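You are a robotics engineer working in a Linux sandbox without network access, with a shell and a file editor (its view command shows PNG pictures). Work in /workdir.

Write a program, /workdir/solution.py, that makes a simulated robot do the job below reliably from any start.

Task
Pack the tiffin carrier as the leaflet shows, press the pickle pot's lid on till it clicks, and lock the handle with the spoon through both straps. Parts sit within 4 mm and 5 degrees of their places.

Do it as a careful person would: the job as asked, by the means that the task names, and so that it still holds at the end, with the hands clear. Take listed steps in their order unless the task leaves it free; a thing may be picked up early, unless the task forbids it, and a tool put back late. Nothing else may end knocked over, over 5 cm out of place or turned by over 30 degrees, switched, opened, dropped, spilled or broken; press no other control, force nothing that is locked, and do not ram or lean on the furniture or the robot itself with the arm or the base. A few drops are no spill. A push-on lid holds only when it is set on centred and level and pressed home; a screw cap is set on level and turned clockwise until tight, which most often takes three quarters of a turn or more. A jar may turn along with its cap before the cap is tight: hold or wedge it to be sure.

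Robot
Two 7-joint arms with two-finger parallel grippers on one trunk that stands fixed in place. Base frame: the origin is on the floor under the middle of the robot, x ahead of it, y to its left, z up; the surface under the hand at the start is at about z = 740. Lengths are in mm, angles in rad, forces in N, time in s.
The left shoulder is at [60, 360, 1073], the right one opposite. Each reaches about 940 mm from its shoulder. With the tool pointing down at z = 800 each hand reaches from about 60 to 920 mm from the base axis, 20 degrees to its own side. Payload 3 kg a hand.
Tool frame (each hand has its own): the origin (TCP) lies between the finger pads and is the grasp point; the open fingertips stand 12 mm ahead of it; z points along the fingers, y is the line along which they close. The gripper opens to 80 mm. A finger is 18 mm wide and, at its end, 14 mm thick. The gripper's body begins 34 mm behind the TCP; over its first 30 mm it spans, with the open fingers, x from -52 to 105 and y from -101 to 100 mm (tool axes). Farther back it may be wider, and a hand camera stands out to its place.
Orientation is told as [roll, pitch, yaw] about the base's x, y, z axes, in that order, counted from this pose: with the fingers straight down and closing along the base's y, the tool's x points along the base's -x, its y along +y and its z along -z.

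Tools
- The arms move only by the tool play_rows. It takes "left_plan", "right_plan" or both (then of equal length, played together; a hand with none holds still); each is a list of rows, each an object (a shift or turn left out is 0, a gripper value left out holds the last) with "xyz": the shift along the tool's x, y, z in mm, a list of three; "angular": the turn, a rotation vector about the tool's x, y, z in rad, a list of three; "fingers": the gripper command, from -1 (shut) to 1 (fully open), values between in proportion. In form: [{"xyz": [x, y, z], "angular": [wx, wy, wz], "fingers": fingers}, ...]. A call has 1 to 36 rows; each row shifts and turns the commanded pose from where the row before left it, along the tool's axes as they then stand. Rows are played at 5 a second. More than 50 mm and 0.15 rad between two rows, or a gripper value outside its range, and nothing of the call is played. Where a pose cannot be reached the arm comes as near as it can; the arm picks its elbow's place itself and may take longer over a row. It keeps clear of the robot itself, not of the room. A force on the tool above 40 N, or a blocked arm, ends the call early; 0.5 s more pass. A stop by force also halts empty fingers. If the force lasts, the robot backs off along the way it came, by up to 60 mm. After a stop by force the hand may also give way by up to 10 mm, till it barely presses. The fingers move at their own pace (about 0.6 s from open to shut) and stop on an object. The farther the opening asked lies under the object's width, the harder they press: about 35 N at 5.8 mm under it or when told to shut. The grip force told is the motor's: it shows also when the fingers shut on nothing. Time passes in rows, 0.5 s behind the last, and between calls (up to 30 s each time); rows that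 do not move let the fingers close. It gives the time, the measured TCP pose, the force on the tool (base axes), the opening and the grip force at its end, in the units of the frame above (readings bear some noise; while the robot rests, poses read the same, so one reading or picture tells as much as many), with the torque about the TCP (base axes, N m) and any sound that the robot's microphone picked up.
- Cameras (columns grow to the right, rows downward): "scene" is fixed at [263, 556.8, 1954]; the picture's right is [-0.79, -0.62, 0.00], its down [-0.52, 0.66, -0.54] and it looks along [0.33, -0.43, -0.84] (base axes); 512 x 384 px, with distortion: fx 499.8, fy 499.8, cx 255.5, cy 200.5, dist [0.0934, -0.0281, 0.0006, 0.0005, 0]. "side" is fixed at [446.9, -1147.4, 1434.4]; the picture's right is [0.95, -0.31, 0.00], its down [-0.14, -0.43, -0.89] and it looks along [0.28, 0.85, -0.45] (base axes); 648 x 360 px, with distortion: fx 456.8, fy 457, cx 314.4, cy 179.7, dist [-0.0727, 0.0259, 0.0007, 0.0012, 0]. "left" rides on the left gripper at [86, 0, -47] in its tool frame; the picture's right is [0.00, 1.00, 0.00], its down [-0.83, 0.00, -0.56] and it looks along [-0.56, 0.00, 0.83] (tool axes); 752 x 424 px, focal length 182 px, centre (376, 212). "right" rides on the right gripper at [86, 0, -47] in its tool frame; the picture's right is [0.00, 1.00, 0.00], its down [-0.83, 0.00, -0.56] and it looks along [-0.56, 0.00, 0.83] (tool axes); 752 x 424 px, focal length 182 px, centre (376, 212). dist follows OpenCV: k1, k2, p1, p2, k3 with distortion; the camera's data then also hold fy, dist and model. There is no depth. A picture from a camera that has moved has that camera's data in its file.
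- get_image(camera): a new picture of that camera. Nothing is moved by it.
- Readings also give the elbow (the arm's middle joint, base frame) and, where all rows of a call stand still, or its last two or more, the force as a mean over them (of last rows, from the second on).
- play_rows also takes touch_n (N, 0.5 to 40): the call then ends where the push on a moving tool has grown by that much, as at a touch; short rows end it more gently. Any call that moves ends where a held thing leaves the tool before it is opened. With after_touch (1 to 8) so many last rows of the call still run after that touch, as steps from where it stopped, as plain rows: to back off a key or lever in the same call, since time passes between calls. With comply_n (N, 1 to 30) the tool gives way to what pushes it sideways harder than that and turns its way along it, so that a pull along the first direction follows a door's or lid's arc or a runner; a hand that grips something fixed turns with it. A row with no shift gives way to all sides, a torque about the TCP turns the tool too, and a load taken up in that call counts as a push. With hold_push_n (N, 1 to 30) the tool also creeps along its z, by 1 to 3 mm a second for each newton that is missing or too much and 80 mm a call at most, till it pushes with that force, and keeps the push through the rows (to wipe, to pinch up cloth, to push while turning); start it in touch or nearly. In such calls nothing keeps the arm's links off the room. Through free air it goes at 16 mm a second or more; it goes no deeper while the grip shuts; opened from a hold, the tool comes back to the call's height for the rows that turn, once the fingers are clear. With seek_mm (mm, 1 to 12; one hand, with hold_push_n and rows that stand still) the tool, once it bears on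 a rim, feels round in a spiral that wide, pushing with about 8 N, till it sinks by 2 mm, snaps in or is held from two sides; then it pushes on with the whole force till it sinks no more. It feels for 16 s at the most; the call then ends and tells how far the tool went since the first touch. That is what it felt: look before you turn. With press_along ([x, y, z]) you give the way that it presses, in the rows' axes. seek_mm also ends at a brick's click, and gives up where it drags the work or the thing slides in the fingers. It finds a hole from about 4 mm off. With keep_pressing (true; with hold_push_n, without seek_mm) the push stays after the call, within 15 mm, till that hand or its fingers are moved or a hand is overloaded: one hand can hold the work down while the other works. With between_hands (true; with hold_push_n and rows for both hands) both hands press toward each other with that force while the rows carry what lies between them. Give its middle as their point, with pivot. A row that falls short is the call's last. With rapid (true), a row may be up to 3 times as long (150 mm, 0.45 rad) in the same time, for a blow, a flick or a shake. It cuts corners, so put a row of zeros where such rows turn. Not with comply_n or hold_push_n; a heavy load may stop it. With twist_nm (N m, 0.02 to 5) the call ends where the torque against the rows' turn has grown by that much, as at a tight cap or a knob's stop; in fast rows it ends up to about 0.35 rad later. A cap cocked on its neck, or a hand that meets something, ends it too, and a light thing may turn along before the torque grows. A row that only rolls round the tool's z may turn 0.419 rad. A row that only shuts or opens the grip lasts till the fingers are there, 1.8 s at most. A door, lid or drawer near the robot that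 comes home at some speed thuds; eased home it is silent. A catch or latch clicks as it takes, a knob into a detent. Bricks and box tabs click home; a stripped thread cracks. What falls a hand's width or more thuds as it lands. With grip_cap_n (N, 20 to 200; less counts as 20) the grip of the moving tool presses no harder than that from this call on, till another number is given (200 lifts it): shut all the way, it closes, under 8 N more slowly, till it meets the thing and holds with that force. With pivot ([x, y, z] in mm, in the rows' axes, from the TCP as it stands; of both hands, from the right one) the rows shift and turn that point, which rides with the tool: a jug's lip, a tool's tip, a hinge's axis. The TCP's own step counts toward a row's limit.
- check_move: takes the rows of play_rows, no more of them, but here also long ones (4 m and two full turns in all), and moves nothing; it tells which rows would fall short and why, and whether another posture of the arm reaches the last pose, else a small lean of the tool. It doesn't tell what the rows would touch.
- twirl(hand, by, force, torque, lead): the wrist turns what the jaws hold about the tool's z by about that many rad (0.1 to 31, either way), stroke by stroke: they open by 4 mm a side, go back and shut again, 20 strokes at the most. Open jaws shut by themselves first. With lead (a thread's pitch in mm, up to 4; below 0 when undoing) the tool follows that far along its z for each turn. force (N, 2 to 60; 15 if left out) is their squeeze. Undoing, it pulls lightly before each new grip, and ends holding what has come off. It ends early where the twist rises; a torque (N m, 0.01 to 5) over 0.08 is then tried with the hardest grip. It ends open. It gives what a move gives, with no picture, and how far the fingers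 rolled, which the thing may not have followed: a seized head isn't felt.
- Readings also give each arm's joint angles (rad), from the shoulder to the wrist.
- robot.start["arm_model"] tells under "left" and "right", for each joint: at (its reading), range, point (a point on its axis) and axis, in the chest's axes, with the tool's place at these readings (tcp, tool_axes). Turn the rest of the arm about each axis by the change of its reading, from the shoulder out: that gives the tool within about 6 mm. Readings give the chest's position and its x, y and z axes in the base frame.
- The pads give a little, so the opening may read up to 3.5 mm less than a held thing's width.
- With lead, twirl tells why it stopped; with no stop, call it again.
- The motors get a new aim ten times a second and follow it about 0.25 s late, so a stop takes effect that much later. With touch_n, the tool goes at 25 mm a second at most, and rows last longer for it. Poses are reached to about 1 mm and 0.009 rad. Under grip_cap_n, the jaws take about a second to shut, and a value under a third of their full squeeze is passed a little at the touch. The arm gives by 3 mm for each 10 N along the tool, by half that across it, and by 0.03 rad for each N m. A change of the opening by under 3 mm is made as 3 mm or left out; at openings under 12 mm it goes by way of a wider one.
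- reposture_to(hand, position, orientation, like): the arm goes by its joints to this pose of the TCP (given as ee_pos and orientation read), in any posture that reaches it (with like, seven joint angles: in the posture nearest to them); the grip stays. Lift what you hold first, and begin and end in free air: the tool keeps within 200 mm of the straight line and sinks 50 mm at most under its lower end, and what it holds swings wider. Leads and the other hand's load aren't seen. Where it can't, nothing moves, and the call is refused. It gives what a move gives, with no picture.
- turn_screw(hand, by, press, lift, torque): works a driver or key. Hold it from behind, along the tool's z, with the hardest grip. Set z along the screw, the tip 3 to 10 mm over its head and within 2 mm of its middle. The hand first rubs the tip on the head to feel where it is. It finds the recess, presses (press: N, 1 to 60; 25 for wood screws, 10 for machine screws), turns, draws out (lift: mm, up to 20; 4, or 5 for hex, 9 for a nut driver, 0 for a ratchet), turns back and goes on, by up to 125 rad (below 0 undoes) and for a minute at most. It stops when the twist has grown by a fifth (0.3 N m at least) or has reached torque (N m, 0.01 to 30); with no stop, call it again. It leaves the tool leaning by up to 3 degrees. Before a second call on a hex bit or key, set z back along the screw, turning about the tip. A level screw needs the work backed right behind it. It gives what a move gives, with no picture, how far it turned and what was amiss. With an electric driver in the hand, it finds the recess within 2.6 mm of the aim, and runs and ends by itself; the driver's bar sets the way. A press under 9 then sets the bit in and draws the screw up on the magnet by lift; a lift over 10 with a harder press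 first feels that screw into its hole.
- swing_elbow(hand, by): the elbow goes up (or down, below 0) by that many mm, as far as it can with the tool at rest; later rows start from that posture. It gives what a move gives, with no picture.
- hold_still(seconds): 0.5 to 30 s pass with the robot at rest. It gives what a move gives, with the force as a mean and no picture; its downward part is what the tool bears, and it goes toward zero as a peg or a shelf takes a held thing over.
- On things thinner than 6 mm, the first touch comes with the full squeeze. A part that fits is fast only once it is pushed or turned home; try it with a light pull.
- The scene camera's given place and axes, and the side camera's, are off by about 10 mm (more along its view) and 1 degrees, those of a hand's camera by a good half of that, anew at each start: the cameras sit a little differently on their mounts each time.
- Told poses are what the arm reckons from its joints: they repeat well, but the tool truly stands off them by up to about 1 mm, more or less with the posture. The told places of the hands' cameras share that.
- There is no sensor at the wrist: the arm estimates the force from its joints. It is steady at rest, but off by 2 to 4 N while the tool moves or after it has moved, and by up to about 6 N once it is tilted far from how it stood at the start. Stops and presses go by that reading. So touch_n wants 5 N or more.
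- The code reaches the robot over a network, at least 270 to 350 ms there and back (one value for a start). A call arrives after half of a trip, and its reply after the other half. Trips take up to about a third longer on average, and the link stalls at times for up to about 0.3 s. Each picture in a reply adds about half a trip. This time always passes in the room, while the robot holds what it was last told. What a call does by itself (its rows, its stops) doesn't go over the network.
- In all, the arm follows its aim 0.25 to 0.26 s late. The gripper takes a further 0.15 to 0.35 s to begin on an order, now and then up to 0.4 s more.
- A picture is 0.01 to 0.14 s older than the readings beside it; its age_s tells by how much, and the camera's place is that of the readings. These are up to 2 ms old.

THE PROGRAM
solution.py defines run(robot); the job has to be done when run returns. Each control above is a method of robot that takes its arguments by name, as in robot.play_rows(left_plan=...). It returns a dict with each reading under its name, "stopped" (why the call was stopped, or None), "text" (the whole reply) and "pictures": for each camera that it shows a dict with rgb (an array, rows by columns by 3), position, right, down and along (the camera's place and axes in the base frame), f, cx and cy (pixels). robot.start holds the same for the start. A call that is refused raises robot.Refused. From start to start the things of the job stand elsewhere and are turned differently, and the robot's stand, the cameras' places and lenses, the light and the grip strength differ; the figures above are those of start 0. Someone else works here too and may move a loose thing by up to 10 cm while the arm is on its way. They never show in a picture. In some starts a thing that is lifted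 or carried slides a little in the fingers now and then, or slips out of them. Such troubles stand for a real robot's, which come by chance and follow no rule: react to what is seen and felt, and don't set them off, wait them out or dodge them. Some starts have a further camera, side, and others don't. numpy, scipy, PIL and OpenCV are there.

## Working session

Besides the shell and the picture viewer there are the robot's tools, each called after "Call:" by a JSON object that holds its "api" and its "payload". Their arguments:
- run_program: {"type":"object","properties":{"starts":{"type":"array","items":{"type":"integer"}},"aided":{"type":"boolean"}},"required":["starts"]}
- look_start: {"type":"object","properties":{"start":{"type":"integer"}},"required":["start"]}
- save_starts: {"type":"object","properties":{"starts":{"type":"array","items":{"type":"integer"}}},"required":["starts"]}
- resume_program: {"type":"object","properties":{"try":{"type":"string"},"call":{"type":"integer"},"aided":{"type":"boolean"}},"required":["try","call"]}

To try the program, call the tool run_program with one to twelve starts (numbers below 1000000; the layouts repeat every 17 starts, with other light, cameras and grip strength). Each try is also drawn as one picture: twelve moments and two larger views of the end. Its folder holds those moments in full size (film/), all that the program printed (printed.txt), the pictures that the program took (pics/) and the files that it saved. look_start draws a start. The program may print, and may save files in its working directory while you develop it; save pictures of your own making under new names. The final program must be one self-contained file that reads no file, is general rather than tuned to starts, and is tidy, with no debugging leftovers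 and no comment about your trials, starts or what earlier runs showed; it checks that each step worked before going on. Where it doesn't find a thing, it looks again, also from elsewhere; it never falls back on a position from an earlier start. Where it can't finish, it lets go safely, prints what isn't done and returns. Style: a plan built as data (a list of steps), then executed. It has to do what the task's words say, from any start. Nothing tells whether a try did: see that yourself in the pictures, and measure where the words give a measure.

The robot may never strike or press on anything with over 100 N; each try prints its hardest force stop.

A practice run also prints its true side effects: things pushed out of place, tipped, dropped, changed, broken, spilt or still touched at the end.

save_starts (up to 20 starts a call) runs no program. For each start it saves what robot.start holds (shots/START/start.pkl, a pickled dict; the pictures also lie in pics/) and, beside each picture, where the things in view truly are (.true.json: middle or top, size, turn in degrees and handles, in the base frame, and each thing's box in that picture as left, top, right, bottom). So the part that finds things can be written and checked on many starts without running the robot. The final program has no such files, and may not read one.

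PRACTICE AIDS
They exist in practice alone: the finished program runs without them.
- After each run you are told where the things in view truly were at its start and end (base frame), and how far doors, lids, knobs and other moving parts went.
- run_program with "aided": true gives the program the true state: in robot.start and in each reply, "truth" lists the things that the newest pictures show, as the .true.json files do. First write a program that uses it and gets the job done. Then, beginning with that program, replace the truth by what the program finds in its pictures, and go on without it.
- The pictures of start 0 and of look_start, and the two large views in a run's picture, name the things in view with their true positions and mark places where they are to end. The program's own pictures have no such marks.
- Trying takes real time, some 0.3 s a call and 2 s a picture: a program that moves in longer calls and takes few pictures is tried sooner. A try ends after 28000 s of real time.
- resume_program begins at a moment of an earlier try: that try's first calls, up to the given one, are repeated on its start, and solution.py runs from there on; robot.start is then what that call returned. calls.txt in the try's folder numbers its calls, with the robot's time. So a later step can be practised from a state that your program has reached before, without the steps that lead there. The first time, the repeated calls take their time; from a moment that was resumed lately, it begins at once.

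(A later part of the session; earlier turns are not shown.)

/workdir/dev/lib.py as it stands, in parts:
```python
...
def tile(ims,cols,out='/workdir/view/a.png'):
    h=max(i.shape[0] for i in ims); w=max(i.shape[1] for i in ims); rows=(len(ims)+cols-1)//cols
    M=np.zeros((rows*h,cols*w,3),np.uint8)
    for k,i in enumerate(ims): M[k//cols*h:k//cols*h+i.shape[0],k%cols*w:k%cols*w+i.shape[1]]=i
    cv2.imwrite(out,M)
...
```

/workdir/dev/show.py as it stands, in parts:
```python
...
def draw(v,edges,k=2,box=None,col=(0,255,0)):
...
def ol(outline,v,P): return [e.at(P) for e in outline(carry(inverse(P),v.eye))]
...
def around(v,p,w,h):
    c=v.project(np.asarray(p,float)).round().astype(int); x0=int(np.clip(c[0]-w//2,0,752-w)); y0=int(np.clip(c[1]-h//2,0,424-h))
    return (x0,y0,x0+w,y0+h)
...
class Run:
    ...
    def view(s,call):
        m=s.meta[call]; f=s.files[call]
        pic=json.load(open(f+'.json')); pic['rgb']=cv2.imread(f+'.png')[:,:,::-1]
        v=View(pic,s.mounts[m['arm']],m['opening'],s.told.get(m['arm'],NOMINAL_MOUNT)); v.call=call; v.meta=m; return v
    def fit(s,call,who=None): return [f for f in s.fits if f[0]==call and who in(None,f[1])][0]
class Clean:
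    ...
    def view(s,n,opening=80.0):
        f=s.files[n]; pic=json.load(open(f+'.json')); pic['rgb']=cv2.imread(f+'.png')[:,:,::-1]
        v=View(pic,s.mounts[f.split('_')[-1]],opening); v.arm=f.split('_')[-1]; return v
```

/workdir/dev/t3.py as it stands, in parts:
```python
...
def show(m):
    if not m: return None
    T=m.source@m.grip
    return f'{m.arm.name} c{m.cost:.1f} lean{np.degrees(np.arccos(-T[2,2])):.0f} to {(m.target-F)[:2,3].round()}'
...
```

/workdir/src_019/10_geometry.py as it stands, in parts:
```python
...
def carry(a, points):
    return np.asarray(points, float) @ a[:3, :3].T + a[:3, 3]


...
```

```bash
cd /workdir && cat dev/show.py && cat dev/trace_quiet.py && cat dev/drop.py && cat dev/build.py && cat dev/summ.py
```

```text
exec(open('/workdir/dev/lib.py').read())
def draw(v,edges,k=2,box=None,col=(0,255,0)):
    x0,y0,x1,y1=box or (0,0,752,424)
    im=cv2.resize(v.rgb[y0:y1,x0:x1,::-1],None,fx=k,fy=k,interpolation=cv2.INTER_CUBIC)
    for e in edges:
        uv=v.project(e.points); uv=uv[np.isfinite(uv).all(1)]
        for q in uv:
            q=((q-(x0,y0)+.5)*k-.5).round().astype(int)
            if 0<=q[0]<im.shape[1]-1 and 0<=q[1]<im.shape[0]-1: im[q[1]:q[1]+1+(k>3),q[0]:q[0]+1+(k>3)]=col
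    return np.ascontiguousarray(im[::-1,::-1])
def ol(outline,v,P): return [e.at(P) for e in outline(carry(inverse(P),v.eye))]
def G(run,n): return load(glob.glob(f'/workdir/runs/{run}*/{n:02d}_*.pkl')[0])
import re
def views_of(run):
    """(number, tag, part name, view) for a run of x2"""
    txt=open(f'/workdir/runs/{run}/log.txt').read()
    marks=[(int(m.group(2)),m.group(1)) for m in re.finditer(r'===== (.*?) (?:left|right) lean .*\[(\d+)\]',txt)]
    out=[]
    for f in glob.glob(f'/workdir/runs/{run}/[0-9]*_*.pkl'):
        n,tag=f.split('/')[-1][:-4].split('_'); n=int(n)
        out.append((n,tag,[p for k,p in marks if k<n][-1],f))
    return sorted(out)
def frame_truth(run):
    txt=open(f'/workdir/runs/{run}/log.txt').read()
    m=re.search(r'base .*TRUE c\[(.*?), (.*?), 837.0\] z.*yaw(.*?) tilt',txt)
    return upright((float(m.group(1)),float(m.group(2)),740),rad(float(m.group(3))))
def around(v,p,w,h):
    c=v.project(np.asarray(p,float)).round().astype(int); x0=int(np.clip(c[0]-w//2,0,752-w)); y0=int(np.clip(c[1]-h//2,0,424-h))
    return (x0,y0,x0+w,y0+h)
BYNAME={p.name:p for p in [FRAME,LEAFLET]+CONTENTS}
class Run:
    def __init__(s,name):
        s.dir=sorted(glob.glob(f'/workdir/runs/{name}*'))[0]; d=pickle.load(open(s.dir+'/meta.pk','rb')); s.meta=d['META']; s.fits=d['FITS']; s.mounts=d['mounts']; s.told=d.get('told',{})
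        fs=sorted((f[:-5] for f in glob.glob(s.dir+'/pics/*.json') if '000_' not in f and 'true' not in f),key=lambda f:int(f.split('/')[-1].split('_')[0])); s.files=dict(zip(sorted(s.meta)[::-1],fs[::-1]))
    def view(s,call):
        m=s.meta[call]; f=s.files[call]
        pic=json.load(open(f+'.json')); pic['rgb']=cv2.imread(f+'.png')[:,:,::-1]
        v=View(pic,s.mounts[m['arm']],m['opening'],s.told.get(m['arm'],NOMINAL_MOUNT)); v.call=call; v.meta=m; return v
    def fit(s,call,who=None): return [f for f in s.fits if f[0]==call and who in(None,f[1])][0]
class Clean:
    """A run without tracing: its pictures and the calibration made anew from them."""
    def __init__(s,name):
        s.dir='/workdir/runs/'+name
        fs=[f[:-5] for f in glob.glob(s.dir+'/pics/*.json') if '000_' not in f and 'true' not in f]
        s.files=dict(sorted((int(f.split('/')[-1].split('_')[0]),f) for f in fs)); s.mounts={}
        for a in('left','right'):
            s.mounts[a]=NOMINAL_MOUNT; s.mounts[a]=calibrate_mount([s.view(n) for n,f in s.files.items() if f.endswith(a)][:6],0.25)
    def view(s,n,opening=80.0):
        f=s.files[n]; pic=json.load(open(f+'.json')); pic['rgb']=cv2.imread(f+'.png')[:,:,::-1]
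        v=View(pic,s.mounts[f.split('_')[-1]],opening); v.arm=f.split('_')[-1]; return v
# ---- development tracing (never part of the final file)
import pickle, sys, time, base64
np.set_printoptions(precision=2,suppress=True,linewidth=200)
LOG=open('log.txt','w'); CALLS=[0]; TRUE={}; NOW=[0]; PK=[None]; META={}; JOINTS=[]; STATE=None; AT=0; PRE=None; UPTO=99
NAMES={'tiffin frame':FRAME,'chicken rice tin':RICE,'curry tin':CURRY,'salad tin':SALAD,'pickle pot':POT,'pickle pot lid':POT_LID,'tiffin lid':LID,'tiffin handle':HANDLE,'tiffin spoon':SPOON,'leaflet':LEAFLET}
BYNAME={p.name:p for p in NAMES.values()}
def log(*a): print(f'[{CALLS[0]} {NOW[0]:.0f}s]',*a,file=LOG,flush=True)
def sp(P): return f"{P[:3,3].round(1)} y{np.degrees(yaw_of(P)):.1f} t{np.degrees(tilt_of(P)):.1f}"
def sd(A,B):
    d=inverse(A)@B; return f"{d[:3,3].round(1)} {np.degrees(rotation_vector(d)).round(1)}"
def tr(part):
    t=TRUE.get([n for n,p in NAMES.items() if p.name==part.name][0])
    return f"TRUE {[int(x) for x in t['centre']]} z{t['foot_top_z'][0]:.0f} y{t['yaw']:.0f} t{t['tilt']}" if t else ''
def take_truth(r):
    t=r.get('truth')
    if isinstance(t,dict): t=t.get('things',[])
    for k in [k for k in t or [] if 'tilt' in k]:
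        o=TRUE.get(k['name']); pk=PK[0]
        if o and (norm(np.subtract(o['centre'],k['centre']))>2.5 or abs(o['tilt']-k['tilt'])>1) and not (pk and pk.load and forms(pk.load.part)[0] is NAMES.get(k['name'])):
            log('   MOVED',k['name'],o['centre'],k['centre'],'yaw',o['yaw'],k['yaw'],'tilt',k['tilt'])
        TRUE[k['name']]=k
robot_model={n:[[-2.86234, 2.86234], [-1.72788, 1.72788], [-2.86234, 2.86234], [0.10472, 3.03687], [-2.86234, 2.86234], [-0.57596, 3.12414], [-3.64774, 2.07694]] for n in('left','right')}
def spy(robot):
    def note(r):
        CALLS[0]+=1; NOW[0]=r.get('time_s',NOW[0]); take_truth(r)
        if r.get('heard'): log('   HEARD',r['heard'])
        if r.get('stopped'): log('   STOP',r['stopped'][:70],r['left_ee_pos'],r['right_ee_pos'])
        return r
    class R:
        start=robot.start; Refused=robot.Refused
        def get_image(s,**k): return note(robot.get_image(**k))
        def play_rows(s,**k):
            r=note(robot.play_rows(**k))
            for n in('left','right'):
                j=r[n+'_joint angles']; m=robot_model[n]
                if n+'_plan' in k: JOINTS.append((CALLS[0],n,j,r[n+'_ee_pos'],r[n+'_orientation']))
                if n+'_plan' in k and min(min(a-lo,hi-a) for a,(lo,hi) in zip(j,m))<.15: log('   LIMIT',n,j)
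            return r
        def reposture_to(s,**k):
            r=note(robot.reposture_to(**k)); log('   REPOSTURE',k['hand'],[a for a in PK[0].arms if a.name==k['hand']][0].reading[k['hand']+'_joint angles'],r[k['hand']+'_joint angles'],r[k['hand']+'_ee_pos'],r[k['hand']+'_orientation']); return r
    take_truth(robot.start); return R()
_look=Arm.look
def look(self):
    v=_look(self); v.call=CALLS[0]; pk=PK[0]
    META[v.call]=dict(arm=self.name,mount=self.mount,opening=v.opening,load=(pk.load.part.name,pk.load.grip,pk.load.arm.name) if pk.load else None,
                      places={p.name:P for p,P in pk.layout.places.items()},packed=[p.name for p in pk.layout.packed],truth=dict(TRUE))
    return v
Arm.look=look
_play=Arm.play
def play(self,poses,*a,**k):
    want=poses[-1]; s=_play(self,poses,*a,**k)
    if s=='fell short': log('   SHORT',self.name,'want',sp(want),'is',sp(self.tool),'spare',self.spare_reach(want),self.wrist_turn(want),self.reading[self.name+'_joint angles'],[l[:300] for l in self.reading['text'].split('\n') if not l.startswith(('time','left','right','chest'))])
    return s
Arm.play=play
_fit=fit_pose; FITS=[]
def fit_pose(outline,views,guess,play,*a):
    f=_fit(outline,views,guess,play,*a); return _note(f,outline,views,guess,play)
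_along=fit_along
def fit_along(outline,views,guess,play):
    return _note(_along(outline,views,guess,play),outline,views,guess,play)
def _note(f,outline,views,guess,play):
    fr=sys._getframe(2); who=fr.f_code.co_name
    if who not in('fit','detect','<listcomp>','fit_along'):
        if who=='close_in': who='take'
        part=fr.f_locals.get('base') or fr.f_locals.get('part')
        if who=='confirms': 
            if f.share<.7: log('     confirms',f'{f.share:.2f}/{f.count}')
        else: log('  ',who,getattr(outline,'__name__','').replace('_outline',''),'d',sd(guess,f.place),f'{f.share:.2f}/{f.count}',sp(f.place),tr(part) if isinstance(part,Part) else '')
        FITS.append((CALLS[0],who,[v.call for v in views],guess,f.place,play))
    return f
_held=held_pose
def held_pose(part,view,before):
    f=_held(part,view,before); pk=PK[0]
    log('   held',sd(before,f.place),f'{f.share:.2f}/{f.count} disp{displacement(part,f.place,before):.1f} o{view.opening} at',sp(view.tool@before),tr(part)); return f
_detect=detect
def detect(part,outline,chart,height,*a):
    f=_detect(part,outline,chart,height,*a); log(' detect',part.name,f and f'{sp(f.place)} {f.share:.2f}/{f.count}',tr(part)); return f
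_told=told_shift
def told_shift(v,r):
    s=_told(v,r); log('TOLD',s); return s
_cal=calibrate_mount
def calibrate_mount(v,n):
    m=_cal(v,n); log('MOUNT',None if m is None else sd(NOMINAL_MOUNT,m)); return m
_take=Packer.take
def take(self,m):
    log('TAKE',m.part.name,m.arm.name,'lean',-np.degrees(np.arcsin(m.grip[2,0])).round(),f'cost {m.cost:.1f} to',sp(m.target)); return _take(self,m)
Packer.take=take
def _tinit(self,*a): Exception.__init__(self,*a); log('TROUBLE',*a)
Trouble.__init__=_tinit
def checkpoint(pk,n):
    L=pk.layout
    st=dict(call=CALLS[0],step=n,arms=[{k:v for k,v in a.__dict__.items() if k not in('robot','reading')} for a in pk.arms],TRUE=TRUE,
            L=dict(table=L.table,places={p.name:P for p,P in L.places.items()},packed=[p.name for p in L.packed],fixtures=[f.__dict__ for f in L.fixtures],worktop=L.worktop))
    pickle.dump(st,open(f'state_{n}.st','wb'))
def run(robot):
    robot=spy(robot); first=0
    if STATE:
        st=pickle.loads(base64.b64decode(STATE)); pk=Packer.__new__(Packer); pk.arms=[]; pk.load=None; pk.astray=[]; pk.setbacks=0; pk.locking=None
        for d in st['arms']:
            a=Arm.__new__(Arm); a.__dict__.update(d); a.robot=robot; a.reading=robot.start; pk.arms.append(a)
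        d=st['L']; pk.layout=Layout(d['table'],{BYNAME[n]:P for n,P in d['places'].items()},tuple(BYNAME[n] for n in d['packed']),[Solid(**f) for f in d['fixtures']],d['worktop'])
        CALLS[0]=st['call']; TRUE.update(st['TRUE']); first=st['step']
    else: pk=Packer(robot)
    PK[0]=pk
    try:
        if AT:
            CALLS[0]=AT
            for a in pk.arms: a.aim=a.tool
        if PRE: exec(PRE,globals(),dict(pk=pk))
        for n,step in list(enumerate(PLAN))[first:UPTO]:
            log('=====',n,step.words); t=time.process_time()
            if not pk.carry_out(step):
                pk.give_up(); print('Not done:',step.words); log('GAVE UP'); return

            checkpoint(pk,n+1)
        log('DONE'); print('done')
    finally:
        pickle.dump(dict(META=META,FITS=FITS,JOINTS=JOINTS,mounts={a.name:a.mount for a in pk.arms},told={a.name:a.told_mount for a in pk.arms}),open('meta.pk','wb'))
_pull=Layout.pull
def pull(self,arms,part):
    m=_pull(self,arms,part); log('PULL',part.name,m and f'{m.arm.name} cost {m.cost:.1f} tool {sp(m.source@m.grip)} from {sp(m.source)} to {sp(m.target)}'); return m
Layout.pull=pull
# ---- development only: let parts go on the way
DROP={'pot lid':1,'tiffin lid':1,'handle':1,'spoon':1}; RNG=[None]; LATE=0.55
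_go=Packer.go
def go(self,arm,target):
    L=self.load
    if RNG[0] is None: RNG[0]=np.random.default_rng(int(abs(sum(np.sum(p) for p in self.arms[0].reading['left_joint angles']))*1e4)+int(NOW[0]*10))
    if L and arm is L.arm and DROP.get(L.part.name) and sys._getframe(1).f_code.co_name in('line_up','lock'):
        DROP[L.part.name]-=1
        poses=way(arm,target,self.layout,[L.part],load_balls(L.part,inverse(L.grip)))
        k=int(len(poses)*RNG[0].uniform(LATE,1.0))+1
        arm.play(poses[:k])
        at=arm.aim@inverse(L.grip)
        log('DROP',L.part.name,f'row {k}/{len(poses)} height {at[2,3]-740:.0f} from frame {norm((at-self.layout.places[FRAME])[:2,3]):.0f}')
        arm.play([arm.aim]+poses[k:k+1],L.part.width+12)
        arm.play([arm.aim]*3); arm.look(); log('LANDED',tr(L.part))
        raise Trouble('dropped on purpose')
    return _go(self,arm,target)
Packer.go=go
import glob,sys,base64,pickle
# build.py [extra files...]  -> solution.py
s=''.join(open(f).read() for f in sorted(glob.glob('/workdir/src/*.py')))
for f in sys.argv[1:]:
    if f.endswith('.st'):
        b=open(f,'rb').read(); s+='\nSTATE=%r\n'%base64.b64encode(b); print('resume at call',pickle.loads(b)['call'])
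    elif '=' in f: s+='\n'+f+'\n'
    else: s+='\n'+open(f).read()
compile(s,'solution.py','exec')
open('/workdir/solution.py','w').write(s.rstrip('\n')+'\n')
import sys,re,glob
for d in sys.argv[1:]:
    try: L=open(d+'/log.txt').read().split('\n')
    except: continue
    lo={}
    for l in L:
        m=re.match(r'\[\d+ \d+s\] +(take|held|gauge|locate|watch|thread|lock|press|detect) .*? (\d\.\d\d)/(\d+)',l)
        if m: lo[m.group(1)]=min(lo.get(m.group(1),1),float(m.group(2)))
    print('##',d.split('/')[1],L[-2][:40],' '.join(f'{k}{v:.2f}' for k,v in lo.items()))
    for l in L:
        if any(k in l for k in('TROUBLE','SHORT','left the tool','GAVE','REPOSTURE')) or ('MOVED' in l and '-m' in sys.argv): print('  ',l[:190]) if 'ended early (stopped' not in l else 0
```

```bash
cd /workdir && cat dev/trace.py; ls runs/054_start10 | head -30; python3 dev/summ.py runs/054_start10 | grep -v SHORT | tail -60
```

```text
# ---- development tracing (never part of the final file)
import pickle, sys, time, base64
np.set_printoptions(precision=2,suppress=True,linewidth=200)
LOG=open('log.txt','w'); CALLS=[0]; TRUE={}; NOW=[0]; PK=[None]; META={}; JOINTS=[]; STATE=None; AT=0; PRE=None; UPTO=99
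NAMES={'tiffin frame':FRAME,'chicken rice tin':RICE,'curry tin':CURRY,'salad tin':SALAD,'pickle pot':POT,'pickle pot lid':POT_LID,'tiffin lid':LID,'tiffin handle':HANDLE,'tiffin spoon':SPOON,'leaflet':LEAFLET}
BYNAME={p.name:p for p in NAMES.values()}
def log(*a): print(f'[{CALLS[0]} {NOW[0]:.0f}s]',*a,file=LOG,flush=True)
def sp(P): return f"{P[:3,3].round(1)} y{np.degrees(yaw_of(P)):.1f} t{np.degrees(tilt_of(P)):.1f}"
def sd(A,B):
    d=inverse(A)@B; return f"{d[:3,3].round(1)} {np.degrees(rotation_vector(d)).round(1)}"
def tr(part):
    t=TRUE.get([n for n,p in NAMES.items() if p.name==part.name][0])
    return f"TRUE {[int(x) for x in t['centre']]} z{t['foot_top_z'][0]:.0f} y{t['yaw']:.0f} t{t['tilt']}" if t else ''
def take_truth(r):
    t=r.get('truth')
    if isinstance(t,dict): t=t.get('things',[])
    for k in [k for k in t or [] if 'tilt' in k]:
        o=TRUE.get(k['name']); pk=PK[0]
        if o and (norm(np.subtract(o['centre'],k['centre']))>2.5 or abs(o['tilt']-k['tilt'])>1) and not (pk and pk.load and forms(pk.load.part)[0] is NAMES.get(k['name'])):
            log('   MOVED',k['name'],o['centre'],k['centre'],'yaw',o['yaw'],k['yaw'],'tilt',k['tilt'])
        TRUE[k['name']]=k
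robot_model={n:[[-2.86234, 2.86234], [-1.72788, 1.72788], [-2.86234, 2.86234], [0.10472, 3.03687], [-2.86234, 2.86234], [-0.57596, 3.12414], [-3.64774, 2.07694]] for n in('left','right')}
def spy(robot):
    def note(r):
        CALLS[0]+=1; NOW[0]=r.get('time_s',NOW[0]); take_truth(r)
        if r.get('heard'): log('   HEARD',r['heard'])
        if r.get('stopped'): log('   STOP',r['stopped'][:70],r['left_ee_pos'],r['right_ee_pos'])
        return r
    class R:
        start=robot.start; Refused=robot.Refused
        def get_image(s,**k): return note(robot.get_image(**k))
        def play_rows(s,**k):
            r=note(robot.play_rows(**k))
            for n in('left','right'):
                j=r[n+'_joint angles']; m=robot_model[n]
                if n+'_plan' in k: JOINTS.append((CALLS[0],n,j,r[n+'_ee_pos'],r[n+'_orientation']))
                if n+'_plan' in k and min(min(a-lo,hi-a) for a,(lo,hi) in zip(j,m))<.15: log('   LIMIT',n,j)
            return r
        def reposture_to(s,**k):
            r=note(robot.reposture_to(**k)); log('   REPOSTURE',k['hand'],[a for a in PK[0].arms if a.name==k['hand']][0].reading[k['hand']+'_joint angles'],r[k['hand']+'_joint angles'],r[k['hand']+'_ee_pos'],r[k['hand']+'_orientation']); return r
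    take_truth(robot.start); return R()
_look=Arm.look
def look(self):
    v=_look(self); v.call=CALLS[0]; pk=PK[0]
    META[v.call]=dict(arm=self.name,mount=self.mount,opening=v.opening,load=(pk.load.part.name,pk.load.grip,pk.load.arm.name) if pk.load else None,
                      places={p.name:P for p,P in pk.layout.places.items()},packed=[p.name for p in pk.layout.packed],truth=dict(TRUE))
    return v
Arm.look=look
_play=Arm.play
def play(self,poses,*a,**k):
    want=poses[-1]; s=_play(self,poses,*a,**k)
    if s=='fell short': log('   SHORT',self.name,'want',sp(want),'is',sp(self.tool),'spare',self.spare_reach(want),self.wrist_turn(want),self.reading[self.name+'_joint angles'],[l[:300] for l in self.reading['text'].split('\n') if not l.startswith(('time','left','right','chest'))])
    return s
Arm.play=play
_fit=fit_pose; FITS=[]
def fit_pose(outline,views,guess,play,*a):
    f=_fit(outline,views,guess,play,*a); return _note(f,outline,views,guess,play)
_along=fit_along
def fit_along(outline,views,guess,play):
    return _note(_along(outline,views,guess,play),outline,views,guess,play)
def _note(f,outline,views,guess,play):
    fr=sys._getframe(2); who=fr.f_code.co_name
    if who not in('fit','detect','<listcomp>','fit_along'):
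        if who=='close_in': who='take'
        part=fr.f_locals.get('base') or fr.f_locals.get('part')
        if who=='confirms': 
            if f.share<.7: log('     confirms',f'{f.share:.2f}/{f.count}')
        else: log('  ',who,getattr(outline,'__name__','').replace('_outline',''),'d',sd(guess,f.place),f'{f.share:.2f}/{f.count}',sp(f.place),tr(part) if isinstance(part,Part) else '')
        FITS.append((CALLS[0],who,[v.call for v in views],guess,f.place,play))
    return f
_held=held_pose
def held_pose(part,view,before):
    f=_held(part,view,before); pk=PK[0]
    log('   held',sd(before,f.place),f'{f.share:.2f}/{f.count} disp{displacement(part,f.place,before):.1f} o{view.opening} at',sp(view.tool@before),tr(part)); return f
_detect=detect
def detect(part,outline,chart,height,*a):
    f=_detect(part,outline,chart,height,*a); log(' detect',part.name,f and f'{sp(f.place)} {f.share:.2f}/{f.count}',tr(part)); return f
_told=told_shift
def told_shift(v,r):
    s=_told(v,r); log('TOLD',s); return s
_cal=calibrate_mount
def calibrate_mount(v,n):
    m=_cal(v,n); log('MOUNT',None if m is None else sd(NOMINAL_MOUNT,m)); return m
_take=Packer.take
def take(self,m):
    log("TAKE",m.part.name,m.arm.name,'lean',-np.degrees(np.arcsin(m.grip[2,0])).round(),f'cost {m.cost:.1f} to',sp(m.target)); return _take(self,m)
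Packer.take=take
def _tinit(self,*a): Exception.__init__(self,*a); log('TROUBLE',*a)
Trouble.__init__=_tinit
def checkpoint(pk,n):
    L=pk.layout
    st=dict(call=CALLS[0],step=n,arms=[{k:v for k,v in a.__dict__.items() if k not in('robot','reading')} for a in pk.arms],TRUE=TRUE,
            L=dict(table=L.table,places={p.name:P for p,P in L.places.items()},packed=[p.name for p in L.packed],fixtures=[f.__dict__ for f in L.fixtures],worktop=L.worktop))
    pickle.dump(st,open(f'state_{n}.st','wb'))
def run(robot):
    robot=spy(robot); first=0
    if STATE:
        st=pickle.loads(base64.b64decode(STATE)); pk=Packer.__new__(Packer); pk.arms=[]; pk.load=None; pk.astray=[]; pk.setbacks=0; pk.locking=None
        for d in st['arms']:
            a=Arm.__new__(Arm); a.__dict__.update(d); a.robot=robot; a.reading=robot.start; pk.arms.append(a)
        d=st['L']; pk.layout=Layout(d['table'],{BYNAME[n]:P for n,P in d['places'].items()},tuple(BYNAME[n] for n in d['packed']),[Solid(**f) for f in d['fixtures']],d['worktop'])
        CALLS[0]=st['call']; TRUE.update(st['TRUE']); first=st['step']
    else: pk=Packer(robot)
    PK[0]=pk
    try:
        if AT:
            CALLS[0]=AT
            for a in pk.arms: a.aim=a.tool
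        if PRE: exec(PRE,globals(),dict(pk=pk))
        for n,step in list(enumerate(PLAN))[first:UPTO]:
            log('=====',n,step.words); t=time.process_time()
            if not pk.carry_out(step):
                pk.give_up(); print('Not done:',step.words); log('GAVE UP'); return
            for a in pk.arms[:1]: a.play([a.aim])
            checkpoint(pk,n+1)
        log('DONE'); print('done')
    finally:
        pickle.dump(dict(META=META,FITS=FITS,JOINTS=JOINTS,mounts={a.name:a.mount for a in pk.arms},told={a.name:a.told_mount for a in pk.arms}),open('meta.pk','wb'))
_pull=Layout.pull
def pull(self,arms,part):
    m=_pull(self,arms,part); log('PULL',part.name,m and f'{m.arm.name} cost {m.cost:.1f} tool {sp(m.source@m.grip)} from {sp(m.source)} to {sp(m.target)}'); return m
Layout.pull=pull
calls.txt
film
film.png
log.txt
meta.pk
pics
printed.txt
solution.py
state_1.st
state_10.st
state_2.st
state_3.st
state_4.st
state_5.st
state_6.st
state_7.st
state_8.st
state_9.st
## 054_start10 [857 1403s] GAVE UP detect0.53 take0.48 held0.54 locate0.29 gauge0.53 press0.77 watch0.19
   [32 92s] TROUBLE the frame is not where it was
   [230 447s] TROUBLE dropped on purpose
   [327 602s] TROUBLE dropped on purpose
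   [389 708s] TROUBLE dropped on purpose
   [448 815s] TROUBLE dropped on purpose
   [538 948s] TROUBLE the spoon does not go through the straps
   [626 1072s] TROUBLE the spoon does not go through the straps
   [654 1112s] TROUBLE the spoon is not where it was set down
   [750 1248s] TROUBLE the spoon does not go through the straps
   [845 1382s] TROUBLE the frame is not where it was
   [857 1403s]    STOP stopped in row 6 (right hand): the held thing left the tool; the comma [418.5, 447.9, 1081.8] [622.8, -273.6, 846.3]
   [857 1403s] GAVE UP
```

```bash
cd /workdir && grep -n "" runs/054_start10/log.txt | awk -F'[][ ]' '$2>=445' | cut -c1-210 | head -150
```

```text
231:[445 812s] DROP spoon row 10/16 height 53 from frame 201
232:[448 815s] LANDED TRUE [727, -118, 742] z738 y-86 t1
233:[448 815s] TROUBLE dropped on purpose
234:[460 835s]  detect spoon [ 725.5 -132.5  753.3] y-85.7 t0.0 0.53/250 TRUE [727, -118, 742] z738 y-86 t1
235:[460 835s]  detect spoon [ 727.2 -118.5  744.3] y-85.7 t0.0 1.00/471 TRUE [727, -118, 742] z738 y-86 t1
236:[460 835s]    as_it_lies spoon d [-0.1  0.2 -0.7] [ 2.5 -0.8 -0.3] 1.00/471 [ 727.3 -118.3  743.8] y-86.0 t2.7 TRUE [727, -118, 742] z738 y-86 t1
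237:[460 835s]    as_it_lies spoon d [-0.  -0.  -0.2] [0. 0. 0.] 1.00/471 [ 727.2 -118.5  744.3] y-85.7 t0.0 TRUE [727, -118, 742] z738 y-86 t1
238:[460 835s] TAKE spoon right lean 10.0 cost 39.1 to [781.7  62.5 917. ] y-88.5 t0.0
239:[463 841s]    take spoon d [-1.3  0.4 -1.4] [ 0.   0.  -0.3] 0.99/156 [ 727.5 -117.2  743.1] y-86.1 t0.0 TRUE [727, -118, 742] z738 y-86 t1
240:[465 844s]    take spoon d [ 0.3  0.1 -0.5] [ 0.  0. -0.] 0.92/294 [ 727.7 -117.4  744. ] y-86.1 t0.0 TRUE [727, -118, 742] z738 y-86 t1
241:[467 847s]    take spoon d [0.6 0.  0.5] [ 0.  0. -0.] 0.88/422 [ 727.7 -118.   745. ] y-86.1 t0.0 TRUE [727, -118, 742] z738 y-86 t1
242:[473 856s]    gauge outline d [ 1.7  0.2 -0.3] [ 0.   0.  -0.3] 0.61/88 [781.6  72.8 739.7] y-88.8 t0.0 TRUE [781, 74, 837] z740 y91 t0
243:[479 868s]    watch head d [-1.2 -0.7 -0.7] [0.  0.  0.4] 0.61/606 [780.9  74.  739.3] y-88.5 t0.0 
244:[479 868s]    watch straps d [-0.1 -0.2  0. ] [ 0.   0.  -0.1] 0.88/229 [780.7  74.1 739.3] y-88.6 t0.0 
245:[480 868s]    watch spoon d [-1.  -0.4 -2.6] [ 0.5 -1.1  0. ] 0.64/203 [ 784.5 -105.6  916.3] y-88.5 t1.0 
246:[485 876s]    watch head d [ 0.2  0.3 -0.1] [0. 0. 0.] 0.61/606 [781.   73.9 739.3] y-88.5 t0.0 
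247:[485 876s]    watch straps d [-0.1 -0.2  0. ] [0.  0.  0.1] 0.85/226 [780.7  74.  739.3] y-88.5 t0.0 
248:[486 876s]    watch spoon d [ 1.1 -0.3  0.1] [ 0.4 -0.1 -0.2] 0.66/206 [ 785.5 -107.2  916.9] y-88.8 t0.6 
249:[491 883s]    watch head d [-0.1  0.1  0.1] [ 0.  0. -0.] 0.63/623 [780.9  74.1 739.3] y-88.5 t0.0 
250:[491 883s]    watch straps d [-0.  -0.2  0. ] [ 0.   0.  -0.2] 0.88/225 [780.7  74.1 739.3] y-88.7 t0.0 
251:[492 883s]    watch spoon d [-0.3  4.9 -3.6] [0.1 2.2 2.5] 0.57/178 [ 791.  -105.1  914.2] y-86.3 t2.5 
252:[497 890s]    watch head d [ 0.   0.2 -0. ] [0. 0. 0.] 0.63/625 [780.9  74.1 739.3] y-88.6 t0.0 
253:[497 890s]    watch straps d [-0.1 -0.2  0. ] [ 0.   0.  -0.2] 0.87/224 [780.7  74.1 739.3] y-88.8 t0.0 
254:[498 890s]    watch spoon d [-0.9 -0.2 -0.1] [0.1 0.1 0.4] 0.50/154 [ 784.1 -105.4  918.1] y-87.8 t0.4 
255:[498 890s]    carrier head d [0.1 0.  0. ] [0. 0. 0.] 0.59/303 [780.7  74.1 739.3] y-88.8 t0.0 
256:[501 894s]    carrier head d [ 0. -0.  0.] [0. 0. 0.] 0.57/294 [780.7  74.1 739.3] y-88.8 t0.0 
257:[504 897s]    carrier head d [0. 0. 0.] [0. 0. 0.] 0.59/302 [780.7  74.1 739.3] y-88.8 t0.0 
258:[507 900s]    carrier head d [-0.  0.  0.] [0. 0. 0.] 0.58/298 [780.7  74.2 739.3] y-88.8 t0.0 
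259:[510 905s]    carrier head d [-0. -0.  0.] [0. 0. 0.] 0.57/289 [780.7  74.1 739.3] y-88.8 t0.0 
260:[513 910s]    carrier head d [ 0.2 -0.   0. ] [0. 0. 0.] 0.56/287 [780.7  73.9 739.3] y-88.8 t0.0 
261:[514 915s]    MOVED tiffin handle [780.0, 74.0, 935.0] [780.0, 76.0, 936.0] yaw 91.0 90.0 tilt 3
262:[516 915s]    carrier head d [-0.2  0.   0. ] [0. 0. 0.] 0.44/221 [780.7  74.3 739.3] y-88.8 t0.0 
263:[519 918s]    carrier head d [-2.6  0.   0. ] [0. 0. 0.] 0.37/191 [780.6  76.8 739.3] y-88.8 t0.0 
264:[520 925s]    MOVED tiffin handle [779.0, 79.0, 936.0] [779.0, 75.0, 935.0] yaw 89.0 89.0 tilt 0
265:[524 929s]    watch head d [ 0.3 -2.5  0.1] [ 0.   0.  -2.4] 0.63/625 [778.2  73.8 739.4] y-91.2 t0.0 
266:[524 929s]    watch straps d [ 0.  -0.1  0. ] [ 0.   0.  -0.2] 0.88/226 [778.   73.8 739.4] y-91.4 t0.0 
267:[525 929s]    watch spoon d [ 1.1 -0.3 -0.4] [-0.   0.2  1. ] 0.53/164 [ 784.3 -106.3  916.7] y-88.2 t0.3 
268:[530 937s]    watch head d [ 0.   0.2 -0.1] [0.  0.  0.1] 0.65/648 [778.3  73.8 739.3] y-91.3 t0.0 
269:[530 937s]    watch straps d [ 0.  -0.1  0. ] [ 0.   0.  -0.1] 0.90/230 [778.1  73.8 739.3] y-91.4 t0.0 
270:[531 937s]    watch spoon d [-0.9 -0.5 -0.4] [ 0.2  0.1 -0.4] 0.59/183 [ 773.3 -105.   917.6] y-91.8 t0.1 
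271:[531 937s]    carrier head d [ 0.1 -0.   0. ] [0. 0. 0.] 0.61/317 [778.1  73.7 739.3] y-91.4 t0.0 
272:[534 941s]    carrier head d [-0.4 -0.   0. ] [0. 0. 0.] 0.59/309 [778.2  74.2 739.3] y-91.4 t0.0 
273:[535 944s]    MOVED tiffin frame [778.0, 74.0, 838.0] [779.0, 81.0, 841.0] yaw 89.0 89.0 tilt 4
274:[535 944s]    MOVED chicken rice tin [779.0, 74.0, 770.0] [779.0, 76.0, 774.0] yaw 4.0 4.0 tilt 4
275:[535 944s]    MOVED curry tin [778.0, 73.0, 816.0] [779.0, 79.0, 820.0] yaw 176.0 177.0 tilt 4
276:[535 944s]    MOVED salad tin [779.0, 74.0, 862.0] [780.0, 82.0, 866.0] yaw -45.0 -45.0 tilt 4
277:[535 944s]    MOVED pickle pot [779.0, 74.0, 860.0] [780.0, 83.0, 864.0] yaw -136.0 -136.0 tilt 4
278:[535 944s]    MOVED tiffin lid [779.0, 74.0, 896.0] [780.0, 85.0, 900.0] yaw -123.0 -123.0 tilt 4
279:[535 944s]    MOVED tiffin handle [779.0, 76.0, 935.0] [780.0, 89.0, 939.0] yaw 89.0 89.0 tilt 4
280:[535 944s]    MOVED pickle pot lid [779.0, 74.0, 872.0] [780.0, 84.0, 876.0] yaw 81.0 81.0 tilt 4
281:[537 944s]    carrier head d [-13.8   0.    0. ] [0. 0. 0.] 0.23/125 [778.5  87.6 739.3] y-91.4 t0.0 
282:[538 948s]    MOVED tiffin frame [779.0, 81.0, 841.0] [778.0, 74.0, 837.0] yaw 89.0 89.0 tilt 0
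283:[538 948s]    MOVED chicken rice tin [779.0, 76.0, 774.0] [779.0, 74.0, 770.0] yaw 4.0 4.0 tilt 0
284:[538 948s]    MOVED curry tin [779.0, 79.0, 820.0] [778.0, 74.0, 816.0] yaw 176.0 176.0 tilt 0
285:[538 948s]    MOVED salad tin [780.0, 82.0, 866.0] [779.0, 74.0, 862.0] yaw -45.0 -45.0 tilt 0
286:[538 948s]    MOVED pickle pot [780.0, 83.0, 864.0] [779.0, 75.0, 860.0] yaw -136.0 -136.0 tilt 0
287:[538 948s]    MOVED tiffin lid [780.0, 85.0, 900.0] [779.0, 75.0, 896.0] yaw -123.0 -123.0 tilt 0
288:[538 948s]    MOVED tiffin handle [781.0, 89.0, 939.0] [779.0, 76.0, 935.0] yaw 89.0 89.0 tilt 0
289:[538 948s]    MOVED pickle pot lid [780.0, 84.0, 876.0] [779.0, 75.0, 872.0] yaw 81.0 81.0 tilt 0
290:[538 948s] TROUBLE the spoon does not go through the straps
291:[548 964s]    locate spoon d [ 2.4 -3.4 -0.6] [-0.4 -0.9 -3.2] 1.00/157 [ 724.5 -120.6  743.9] y-89.3 t1.0 TRUE [724, -120, 742] z738 y-89 t1
292:[552 968s]    locate spoon d [ 1.9 -3.5 -0.7] [-0.5 -0.8 -3.3] 1.00/471 [ 724.4 -120.1  743.8] y-89.4 t0.9 TRUE [724, -120, 742] z738 y-89 t1
293:[554 973s] TAKE spoon right lean 10.0 cost 38.8 to [781.9  60.8 917. ] y-88.8 t0.0
294:[557 976s]    take spoon d [-0.7 -0.1 -1.4] [ 0.  0. -0.] 1.00/157 [ 724.3 -119.4  743.1] y-89.4 t0.0 TRUE [724, -120, 742] z738 y-89 t1
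295:[559 978s]    take spoon d [ 0.2  0.1 -0.4] [0. 0. 0.] 0.93/298 [ 724.4 -119.6  744.1] y-89.4 t0.0 TRUE [724, -120, 742] z738 y-89 t1
296:[560 982s]    STOP stopped in row 9 (right hand): the force on the tool changed by as muc [419.1, 448.7, 1081.1] [724.6, -197.2, 753.5]
297:[561 982s]    take spoon d [0.5 0.  0.5] [0. 0. 0.] 0.87/417 [ 724.4 -120.1  745. ] y-89.4 t0.0 TRUE [724, -120, 742] z738 y-89 t1
298:[567 990s]    gauge outline d [-0.4 -2.7 -0.2] [ 0.  0. -2.] 0.61/89 [778.9  73.1 739.8] y-90.8 t0.0 TRUE [778, 74, 837] z740 y89 t0
299:[573 1000s]    watch head d [-1.6 -0.6 -0.7] [ 0.   0.  -0.4] 0.64/628 [778.3  74.8 739.3] y-91.2 t0.0 
300:[573 1000s]    watch straps d [ 0.  -0.2  0. ] [ 0.   0.  -0.2] 0.91/233 [778.1  74.7 739.3] y-91.4 t0.0 
301:[574 1000s]    watch spoon d [-0.9 -0.9 -2.5] [ 0.5 -1.1 -0.3] 0.61/193 [ 775.5 -106.   916.2] y-91.1 t0.9 
302:[579 1007s]    watch head d [-0.1  0.2  0.3] [0. 0. 0.] 0.64/636 [778.3  74.8 739.5] y-91.4 t0.0 
303:[579 1007s]    watch straps d [ 0.1 -0.1  0. ] [ 0.   0.  -0.1] 0.91/232 [778.2  74.7 739.5] y-91.4 t0.0 
304:[580 1007s]    watch spoon d [-0.8  3.3 -3. ] [-0.1  2.6  2.8] 0.55/173 [ 777.2 -104.2  913.8] y-88.4 t2.4 
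305:[585 1015s]    watch head d [ 0.   0.1 -0.3] [ 0.  0. -0.] 0.65/643 [778.3  74.7 739.2] y-91.5 t0.0 
306:[585 1015s]    watch straps d [ 0.  -0.2  0. ] [0. 0. 0.] 0.91/235 [778.1  74.7 739.2] y-91.4 t0.0 
307:[586 1015s]    watch spoon d [ 0.8  1.2 -0.6] [0.3 0.2 0.1] 0.62/191 [ 774.6 -106.4  917.1] y-91.6 t0.5 
308:[586 1015s]    carrier head d [-0.  0.  0.] [0. 0. 0.] 0.65/318 [778.1  74.7 739.2] y-91.4 t0.0 
309:[589 1019s]    carrier head d [-0.1  0.   0. ] [0. 0. 0.] 0.64/316 [778.1  74.7 739.2] y-91.4 t0.0 
310:[592 1022s]    carrier head d [0.1 0.  0. ] [0. 0. 0.] 0.65/313 [778.1  74.6 739.2] y-91.4 t0.0 
311:[595 1025s]    carrier head d [ 0. -0.  0.] [0. 0. 0.] 0.63/307 [778.1  74.6 739.2] y-91.4 t0.0 
312:[598 1030s]    carrier head d [-0. -0.  0.] [0. 0. 0.] 0.62/300 [778.1  74.7 739.2] y-91.4 t0.0 
313:[601 1035s]    carrier head d [ 0.2 -0.   0. ] [0. 0. 0.] 0.62/303 [778.1  74.5 739.2] y-91.4 t0.0 
314:[602 1040s]    MOVED tiffin handle [778.0, 76.0, 935.0] [777.0, 78.0, 936.0] yaw 88.0 87.0 tilt 3
315:[604 1040s]    carrier head d [-0.5 -0.   0. ] [0. 0. 0.] 0.42/199 [778.2  75.1 739.2] y-91.4 t0.0 
316:[607 1043s]    carrier head d [-2.8  0.   0. ] [0. 0. 0.] 0.40/193 [778.2  77.5 739.2] y-91.4 t0.0 
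317:[608 1050s]    MOVED tiffin lid [776.0, 77.0, 897.0] [776.0, 74.0, 896.0] yaw -126.0 -125.0 tilt 0
318:[608 1050s]    MOVED tiffin handle [776.0, 80.0, 936.0] [776.0, 75.0, 935.0] yaw 86.0 86.0 tilt 0
319:[608 1050s]    MOVED pickle pot lid [776.0, 78.0, 873.0] [776.0, 75.0, 872.0] yaw 78.0 79.0 tilt 0
320:[612 1055s]    watch head d [ 0.2 -3.1  0.1] [ 0.   0.  -2.4] 0.65/647 [775.   74.5 739.3] y-93.8 t0.0 
321:[612 1055s]    watch straps d [ 0.  -0.1  0. ] [ 0.   0.  -0.1] 0.91/230 [774.9  74.5 739.3] y-93.9 t0.0 
322:[613 1055s]    watch spoon d [ 1.3  2.8 -2. ] [ 0.4 -1.5 -0.5] 0.61/189 [ 777.4 -105.5  914. ] y-92.1 t1.7 
323:[618 1063s]    watch head d [-0.1  0.2  0.1] [0.  0.  0.1] 0.66/655 [775.1  74.6 739.4] y-93.9 t0.0 
324:[618 1063s]    watch straps d [ 0.  -0.1  0. ] [ 0.   0.  -0.1] 0.89/226 [774.9  74.6 739.4] y-93.9 t0.0 
325:[619 1063s]    watch spoon d [3.  0.9 0.1] [ 0.5 -0.   0.1] 0.65/206 [ 762.9 -108.4  918.1] y-93.7 t0.6 
326:[624 1070s]    watch head d [0.  0.1 0. ] [0.  0.  0.1] 0.64/636 [775.1  74.6 739.4] y-93.8 t0.0 
327:[624 1070s]    watch straps d [ 0.  -0.1  0. ] [ 0.   0.  -0.1] 0.90/228 [774.9  74.6 739.4] y-93.9 t0.0 
328:[625 1070s]    watch spoon d [ 2.8  1.9 -1.4] [ 0.4 -0.2 -0.1] 0.66/207 [ 764.7 -107.9  916.7] y-94.2 t0.5 
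329:[626 1072s] TROUBLE the spoon does not go through the straps
330:[636 1089s]    locate spoon d [-0.9 -1.8  1.8] [-0.3  0.7 -0.8] 0.29/43 [ 722.6 -119.2  746.3] y-90.2 t0.8 TRUE [714, -114, 742] z738 y-91 t1
331:[643 1098s]    locate spoon d [-0.5  1.3  3.3] [-0.2  1.7 -1.8] 0.39/59 [ 725.6 -119.5  747.8] y-91.2 t1.7 TRUE [714, -114, 742] z738 y-91 t1
332:[650 1108s]    locate spoon d [-1.2 -1.7  2. ] [-0.2  0.6 -0.9] 0.29/44 [ 722.6 -118.9  746.5] y-90.3 t0.6 TRUE [714, -114, 742] z738 y-91 t1
333:[654 1112s]    locate spoon d [-1.  -2.6 -0.5] [ 1.6 -0.   3.5] 0.29/129 [ 721.8 -119.1  744. ] y-85.8 t1.6 TRUE [714, -114, 742] z738 y-91 t1
334:[654 1112s] TROUBLE the spoon is not where it was set down
335:[663 1129s]  detect spoon None TRUE [714, -114, 742] z738 y-91 t1
336:[663 1129s]  detect spoon [ 713.8 -115.2  744. ] y-90.5 t0.0 1.00/470 TRUE [714, -114, 742] z738 y-91 t1
337:[663 1129s]    as_it_lies spoon d [-0.1  0.2 -1. ] [ 2.8 -0.9 -0.3] 1.00/471 [ 714.  -115.1  743.5] y-90.8 t2.9 TRUE [714, -114, 742] z738 y-91 t1
338:[663 1129s]    as_it_lies spoon d [-0.  -0.  -0.5] [ 0.  0. -0.] 1.00/471 [ 713.8 -115.2  744. ] y-90.5 t0.0 TRUE [714, -114, 742] z738 y-91 t1
339:[663 1129s] TAKE spoon right lean 10.0 cost 36.8 to [778.7  61.1 917. ] y-90.8 t0.0
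340:[666 1136s]    take spoon d [-1.5  0.5 -1.4] [ 0.   0.  -0.4] 1.00/157 [ 714.4 -113.7  743.1] y-90.9 t0.0 TRUE [714, -114, 742] z738 y-91 t1
341:[668 1138s]    take spoon d [-0.  -0.1 -0.9] [0. 0. 0.] 0.97/308 [ 714.3 -113.7  743.6] y-90.9 t0.0 TRUE [714, -114, 742] z738 y-91 t1
342:[669 1142s]    STOP stopped in row 9 (right hand): the force on the tool changed by as muc [419.4, 449.3, 1079.7] [712.9, -191.2, 753.7]
343:[670 1142s]    take spoon d [0.7 0.  0.4] [ 0.  0. -0.] 0.87/417 [ 714.3 -114.4  744.9] y-90.9 t0.0 TRUE [714, -114, 742] z738 y-91 t1
344:[676 1150s]    gauge outline d [ 0.3 -3.   0.1] [ 0.   0.  -1.1] 0.53/78 [775.9  72.8 740.1] y-92.0 t0.0 TRUE [775, 74, 837] z740 y86 t0
345:[682 1160s]    watch head d [-1.7 -0.9 -0.6] [ 0.  0. -2.] 0.63/628 [775.   74.5 739.4] y-94.0 t0.0 
346:[682 1160s]    watch straps d [ 0.1 -0.2  0. ] [ 0.   0.  -0.1] 0.89/229 [774.9  74.4 739.4] y-94.1 t0.0 
347:[683 1160s]    watch spoon d [-0.1 -0.6 -2.2] [ 0.3 -1.2  0. ] 0.63/200 [ 769.5 -107.   915.4] y-92.0 t1.4 
348:[688 1168s]    watch head d [-0.1  0.1  0.1] [0.  0.  0.1] 0.64/638 [775.   74.6 739.5] y-94.0 t0.0 
349:[688 1168s]    watch straps d [ 0.  -0.1  0. ] [ 0.   0.  -0.1] 0.90/230 [774.8  74.5 739.5] y-94.1 t0.0 
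350:[689 1168s]    watch spoon d [-2.2  2.1 -3.1] [0.1 2.6 2.7] 0.58/183 [ 763.4 -102.9  915.3] y-91.1 t2.8 
351:[694 1176s]    watch head d [ 0.   0.3 -0.3] [0.  0.  0.2] 0.64/629 [775.1  74.5 739.2] y-93.9 t0.0 
352:[694 1176s]    watch straps d [ 0.1 -0.2  0. ] [ 0.   0.  -0.2] 0.89/230 [775.   74.4 739.2] y-94.1 t0.0 
353:[695 1176s]    watch spoon d [ 0.   0.9 -0.9] [0.1 0.2 0.4] 0.59/185 [ 763.5 -105.3  916.6] y-93.9 t0.1 
354:[695 1176s]    carrier head d [-0.  0.  0.] [0. 0. 0.] 0.65/311 [775.   74.4 739.2] y-94.1 t0.0 
355:[698 1180s]    carrier head d [-0.  0.  0.] [0. 0. 0.] 0.66/322 [775.   74.4 739.2] y-94.1 t0.0 
356:[701 1183s]    carrier head d [-0.2  0.   0. ] [0. 0. 0.] 0.64/314 [775.   74.6 739.2] y-94.1 t0.0 
357:[702 1186s]    MOVED tiffin frame [775.0, 74.0, 838.0] [776.0, 81.0, 841.0] yaw 86.0 86.0 tilt 4
358:[702 1186s]    MOVED chicken rice tin [775.0, 74.0, 770.0] [776.0, 77.0, 774.0] yaw 1.0 2.0 tilt 4
359:[702 1186s]    MOVED curry tin [775.0, 74.0, 816.0] [776.0, 80.0, 820.0] yaw 174.0 174.0 tilt 4
360:[702 1186s]    MOVED salad tin [776.0, 74.0, 862.0] [776.0, 83.0, 866.0] yaw -47.0 -47.0 tilt 4
361:[702 1186s]    MOVED pickle pot [776.0, 75.0, 860.0] [777.0, 84.0, 864.0] yaw -138.0 -138.0 tilt 4
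362:[702 1186s]    MOVED tiffin lid [776.0, 75.0, 896.0] [776.0, 86.0, 900.0] yaw -125.0 -125.0 tilt 4
363:[702 1186s]    MOVED tiffin handle [776.0, 75.0, 935.0] [776.0, 89.0, 939.0] yaw 86.0 86.0 tilt 3
364:[702 1186s]    MOVED pickle pot lid [776.0, 75.0, 872.0] [777.0, 85.0, 876.0] yaw 79.0 79.0 tilt 4
365:[704 1186s]    carrier head d [-12.9  -0.    0. ] [0. 0. 0.] 0.29/149 [775.9  87.3 739.2] y-94.1 t0.0 
366:[705 1190s]    MOVED tiffin frame [776.0, 82.0, 841.0] [775.0, 75.0, 837.0] yaw 86.0 86.0 tilt 0
367:[705 1190s]    MOVED chicken rice tin [776.0, 77.0, 774.0] [775.0, 75.0, 770.0] yaw 2.0 1.0 tilt 0
368:[705 1190s]    MOVED curry tin [776.0, 80.0, 820.0] [775.0, 75.0, 816.0] yaw 174.0 174.0 tilt 0
369:[705 1190s]    MOVED salad tin [776.0, 83.0, 866.0] [776.0, 75.0, 862.0] yaw -47.0 -47.0 tilt 0
370:[705 1190s]    MOVED pickle pot [777.0, 84.0, 864.0] [776.0, 76.0, 860.0] yaw -138.0 -138.0 tilt 0
371:[705 1190s]    MOVED tiffin lid [776.0, 86.0, 900.0] [776.0, 75.0, 896.0] yaw -125.0 -125.0 tilt 0
372:[705 1190s]    MOVED tiffin handle [776.0, 89.0, 939.0] [776.0, 76.0, 935.0] yaw 86.0 86.0 tilt 0
373:[705 1190s]    MOVED pickle pot lid [777.0, 85.0, 876.0] [776.0, 76.0, 872.0] yaw 79.0 79.0 tilt 0
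374:[709 1194s]    watch head d [-1.1  0.1  0.2] [0.  0.  0.2] 0.64/637 [775.2  75.6 739.3] y-93.9 t0.0 
375:[709 1194s]    watch straps d [ 0.  -0.2  0. ] [ 0.   0.  -0.1] 0.91/232 [775.   75.5 739.3] y-94.1 t0.0 
376:[710 1194s]    watch spoon d [-0.2  0.4  0.4] [ 0.3  0.5 -0.1] 0.59/186 [ 762.2 -102.   917.3] y-94.1 t0.8 
377:[710 1194s]    carrier head d [-0.1  0.   0. ] [0. 0. 0.] 0.62/314 [775.   75.6 739.3] y-94.1 t0.0 
378:[713 1199s]    carrier head d [-0.  0.  0.] [0. 0. 0.] 0.62/321 [775.   75.6 739.3] y-94.1 t0.0 
379:[714 1202s]    MOVED tiffin handle [776.0, 76.0, 935.0] [776.0, 76.0, 936.0] yaw 86.0 86.0 tilt 2
380:[716 1202s]    carrier head d [-0.4  0.   0. ] [0. 0. 0.] 0.52/266 [775.   76.  739.3] y-94.1 t0.0 
```

```bash
cd /workdir && cat dev/lib.py && cat > dev/y1.py <<'EOF'
exec(open('/workdir/dev/show.py').read())
r=Run('054_start10')
ims=[]
for call in (486,492):
    f=r.fit(call,'watch'); print(f[2])
    for c in f[2]:
        v=r.view(c); P=f[4]
        box=around(v,carry(P,(-10,0,0)),300,130)
        ims.append(draw(v,ol(spoon_outline,v,P),3,box))
tile(ims,2) if 0 else None
cv2.imwrite('/workdir/view/a.png',np.vstack([np.hstack([ims[i],ims[len(ims)-1-i]]) for i in range(len(ims)//2)]))
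EOF
python3 dev/y1.py
```

```text
import glob,pickle,sys,time,json
for _f in sorted(glob.glob('/workdir/src/*.py')):
    exec(compile(open(_f).read(),_f,'exec'))
View.__init__.__defaults__=(NOMINAL_MOUNT,80.0,NOMINAL_MOUNT)
np.set_printoptions(precision=3,suppress=True,linewidth=200)
def mount_of(x): return nudged(NOMINAL_MOUNT,np.r_[x[:3],np.array(x[3:6])/100])
def rect(v,T,xr,yr,k,gamma=0.7,grid=10):
    A,B=np.meshgrid(np.arange(*xr,1/k),np.arange(yr[1],yr[0],-1/k))
    uv=v.project(carry(T,np.stack([A,B,0*A],-1)))
    im=sample(v.rgb,uv)[:,:,::-1]
    im=np.ascontiguousarray((255*(im/255.)**gamma).astype(np.uint8))
    if grid:
        for x in np.arange(np.ceil(xr[0]/grid)*grid,xr[1],grid):
            c=int(round((x-xr[0])*k)); im[::6,c]=(0,255,0) if x else (0,0,255); cv2.putText(im,'%g'%x,(c+1,10),0,0.33,(0,255,255),1)
        for y in np.arange(np.ceil(yr[0]/grid)*grid,yr[1],grid):
            c=min(int(round((yr[1]-y)*k)),im.shape[0]-1); im[c,::6]=(0,255,0) if y else (0,0,255); cv2.putText(im,'%g'%y,(0,c-1),0,0.33,(0,255,255),1)
    return im
def tile(ims,cols,out='/workdir/view/a.png'):
    h=max(i.shape[0] for i in ims); w=max(i.shape[1] for i in ims); rows=(len(ims)+cols-1)//cols
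    M=np.zeros((rows*h,cols*w,3),np.uint8)
    for k,i in enumerate(ims): M[k//cols*h:k//cols*h+i.shape[0],k%cols*w:k%cols*w+i.shape[1]]=i
    cv2.imwrite(out,M)
def load(f):
    v=View.__new__(View); v.__dict__={'load':[],**pickle.load(open(f,'rb'))}; return v
def state(f):
    st=pickle.load(open(f,'rb')); B={p.name:p for p in [FRAME,LEAFLET]+CONTENTS}; arms=[]
    for d in st['arms']:
        a=Arm.__new__(Arm); a.__dict__.update(d); arms.append(a)
    d=st['L']; return arms,Layout(d['table'],{B[n]:P for n,P in d['places'].items()},tuple(B[n] for n in d['packed']),[Solid(**f) for f in d['fixtures']],d['worktop'])
[483, 485]
[489, 491]
```

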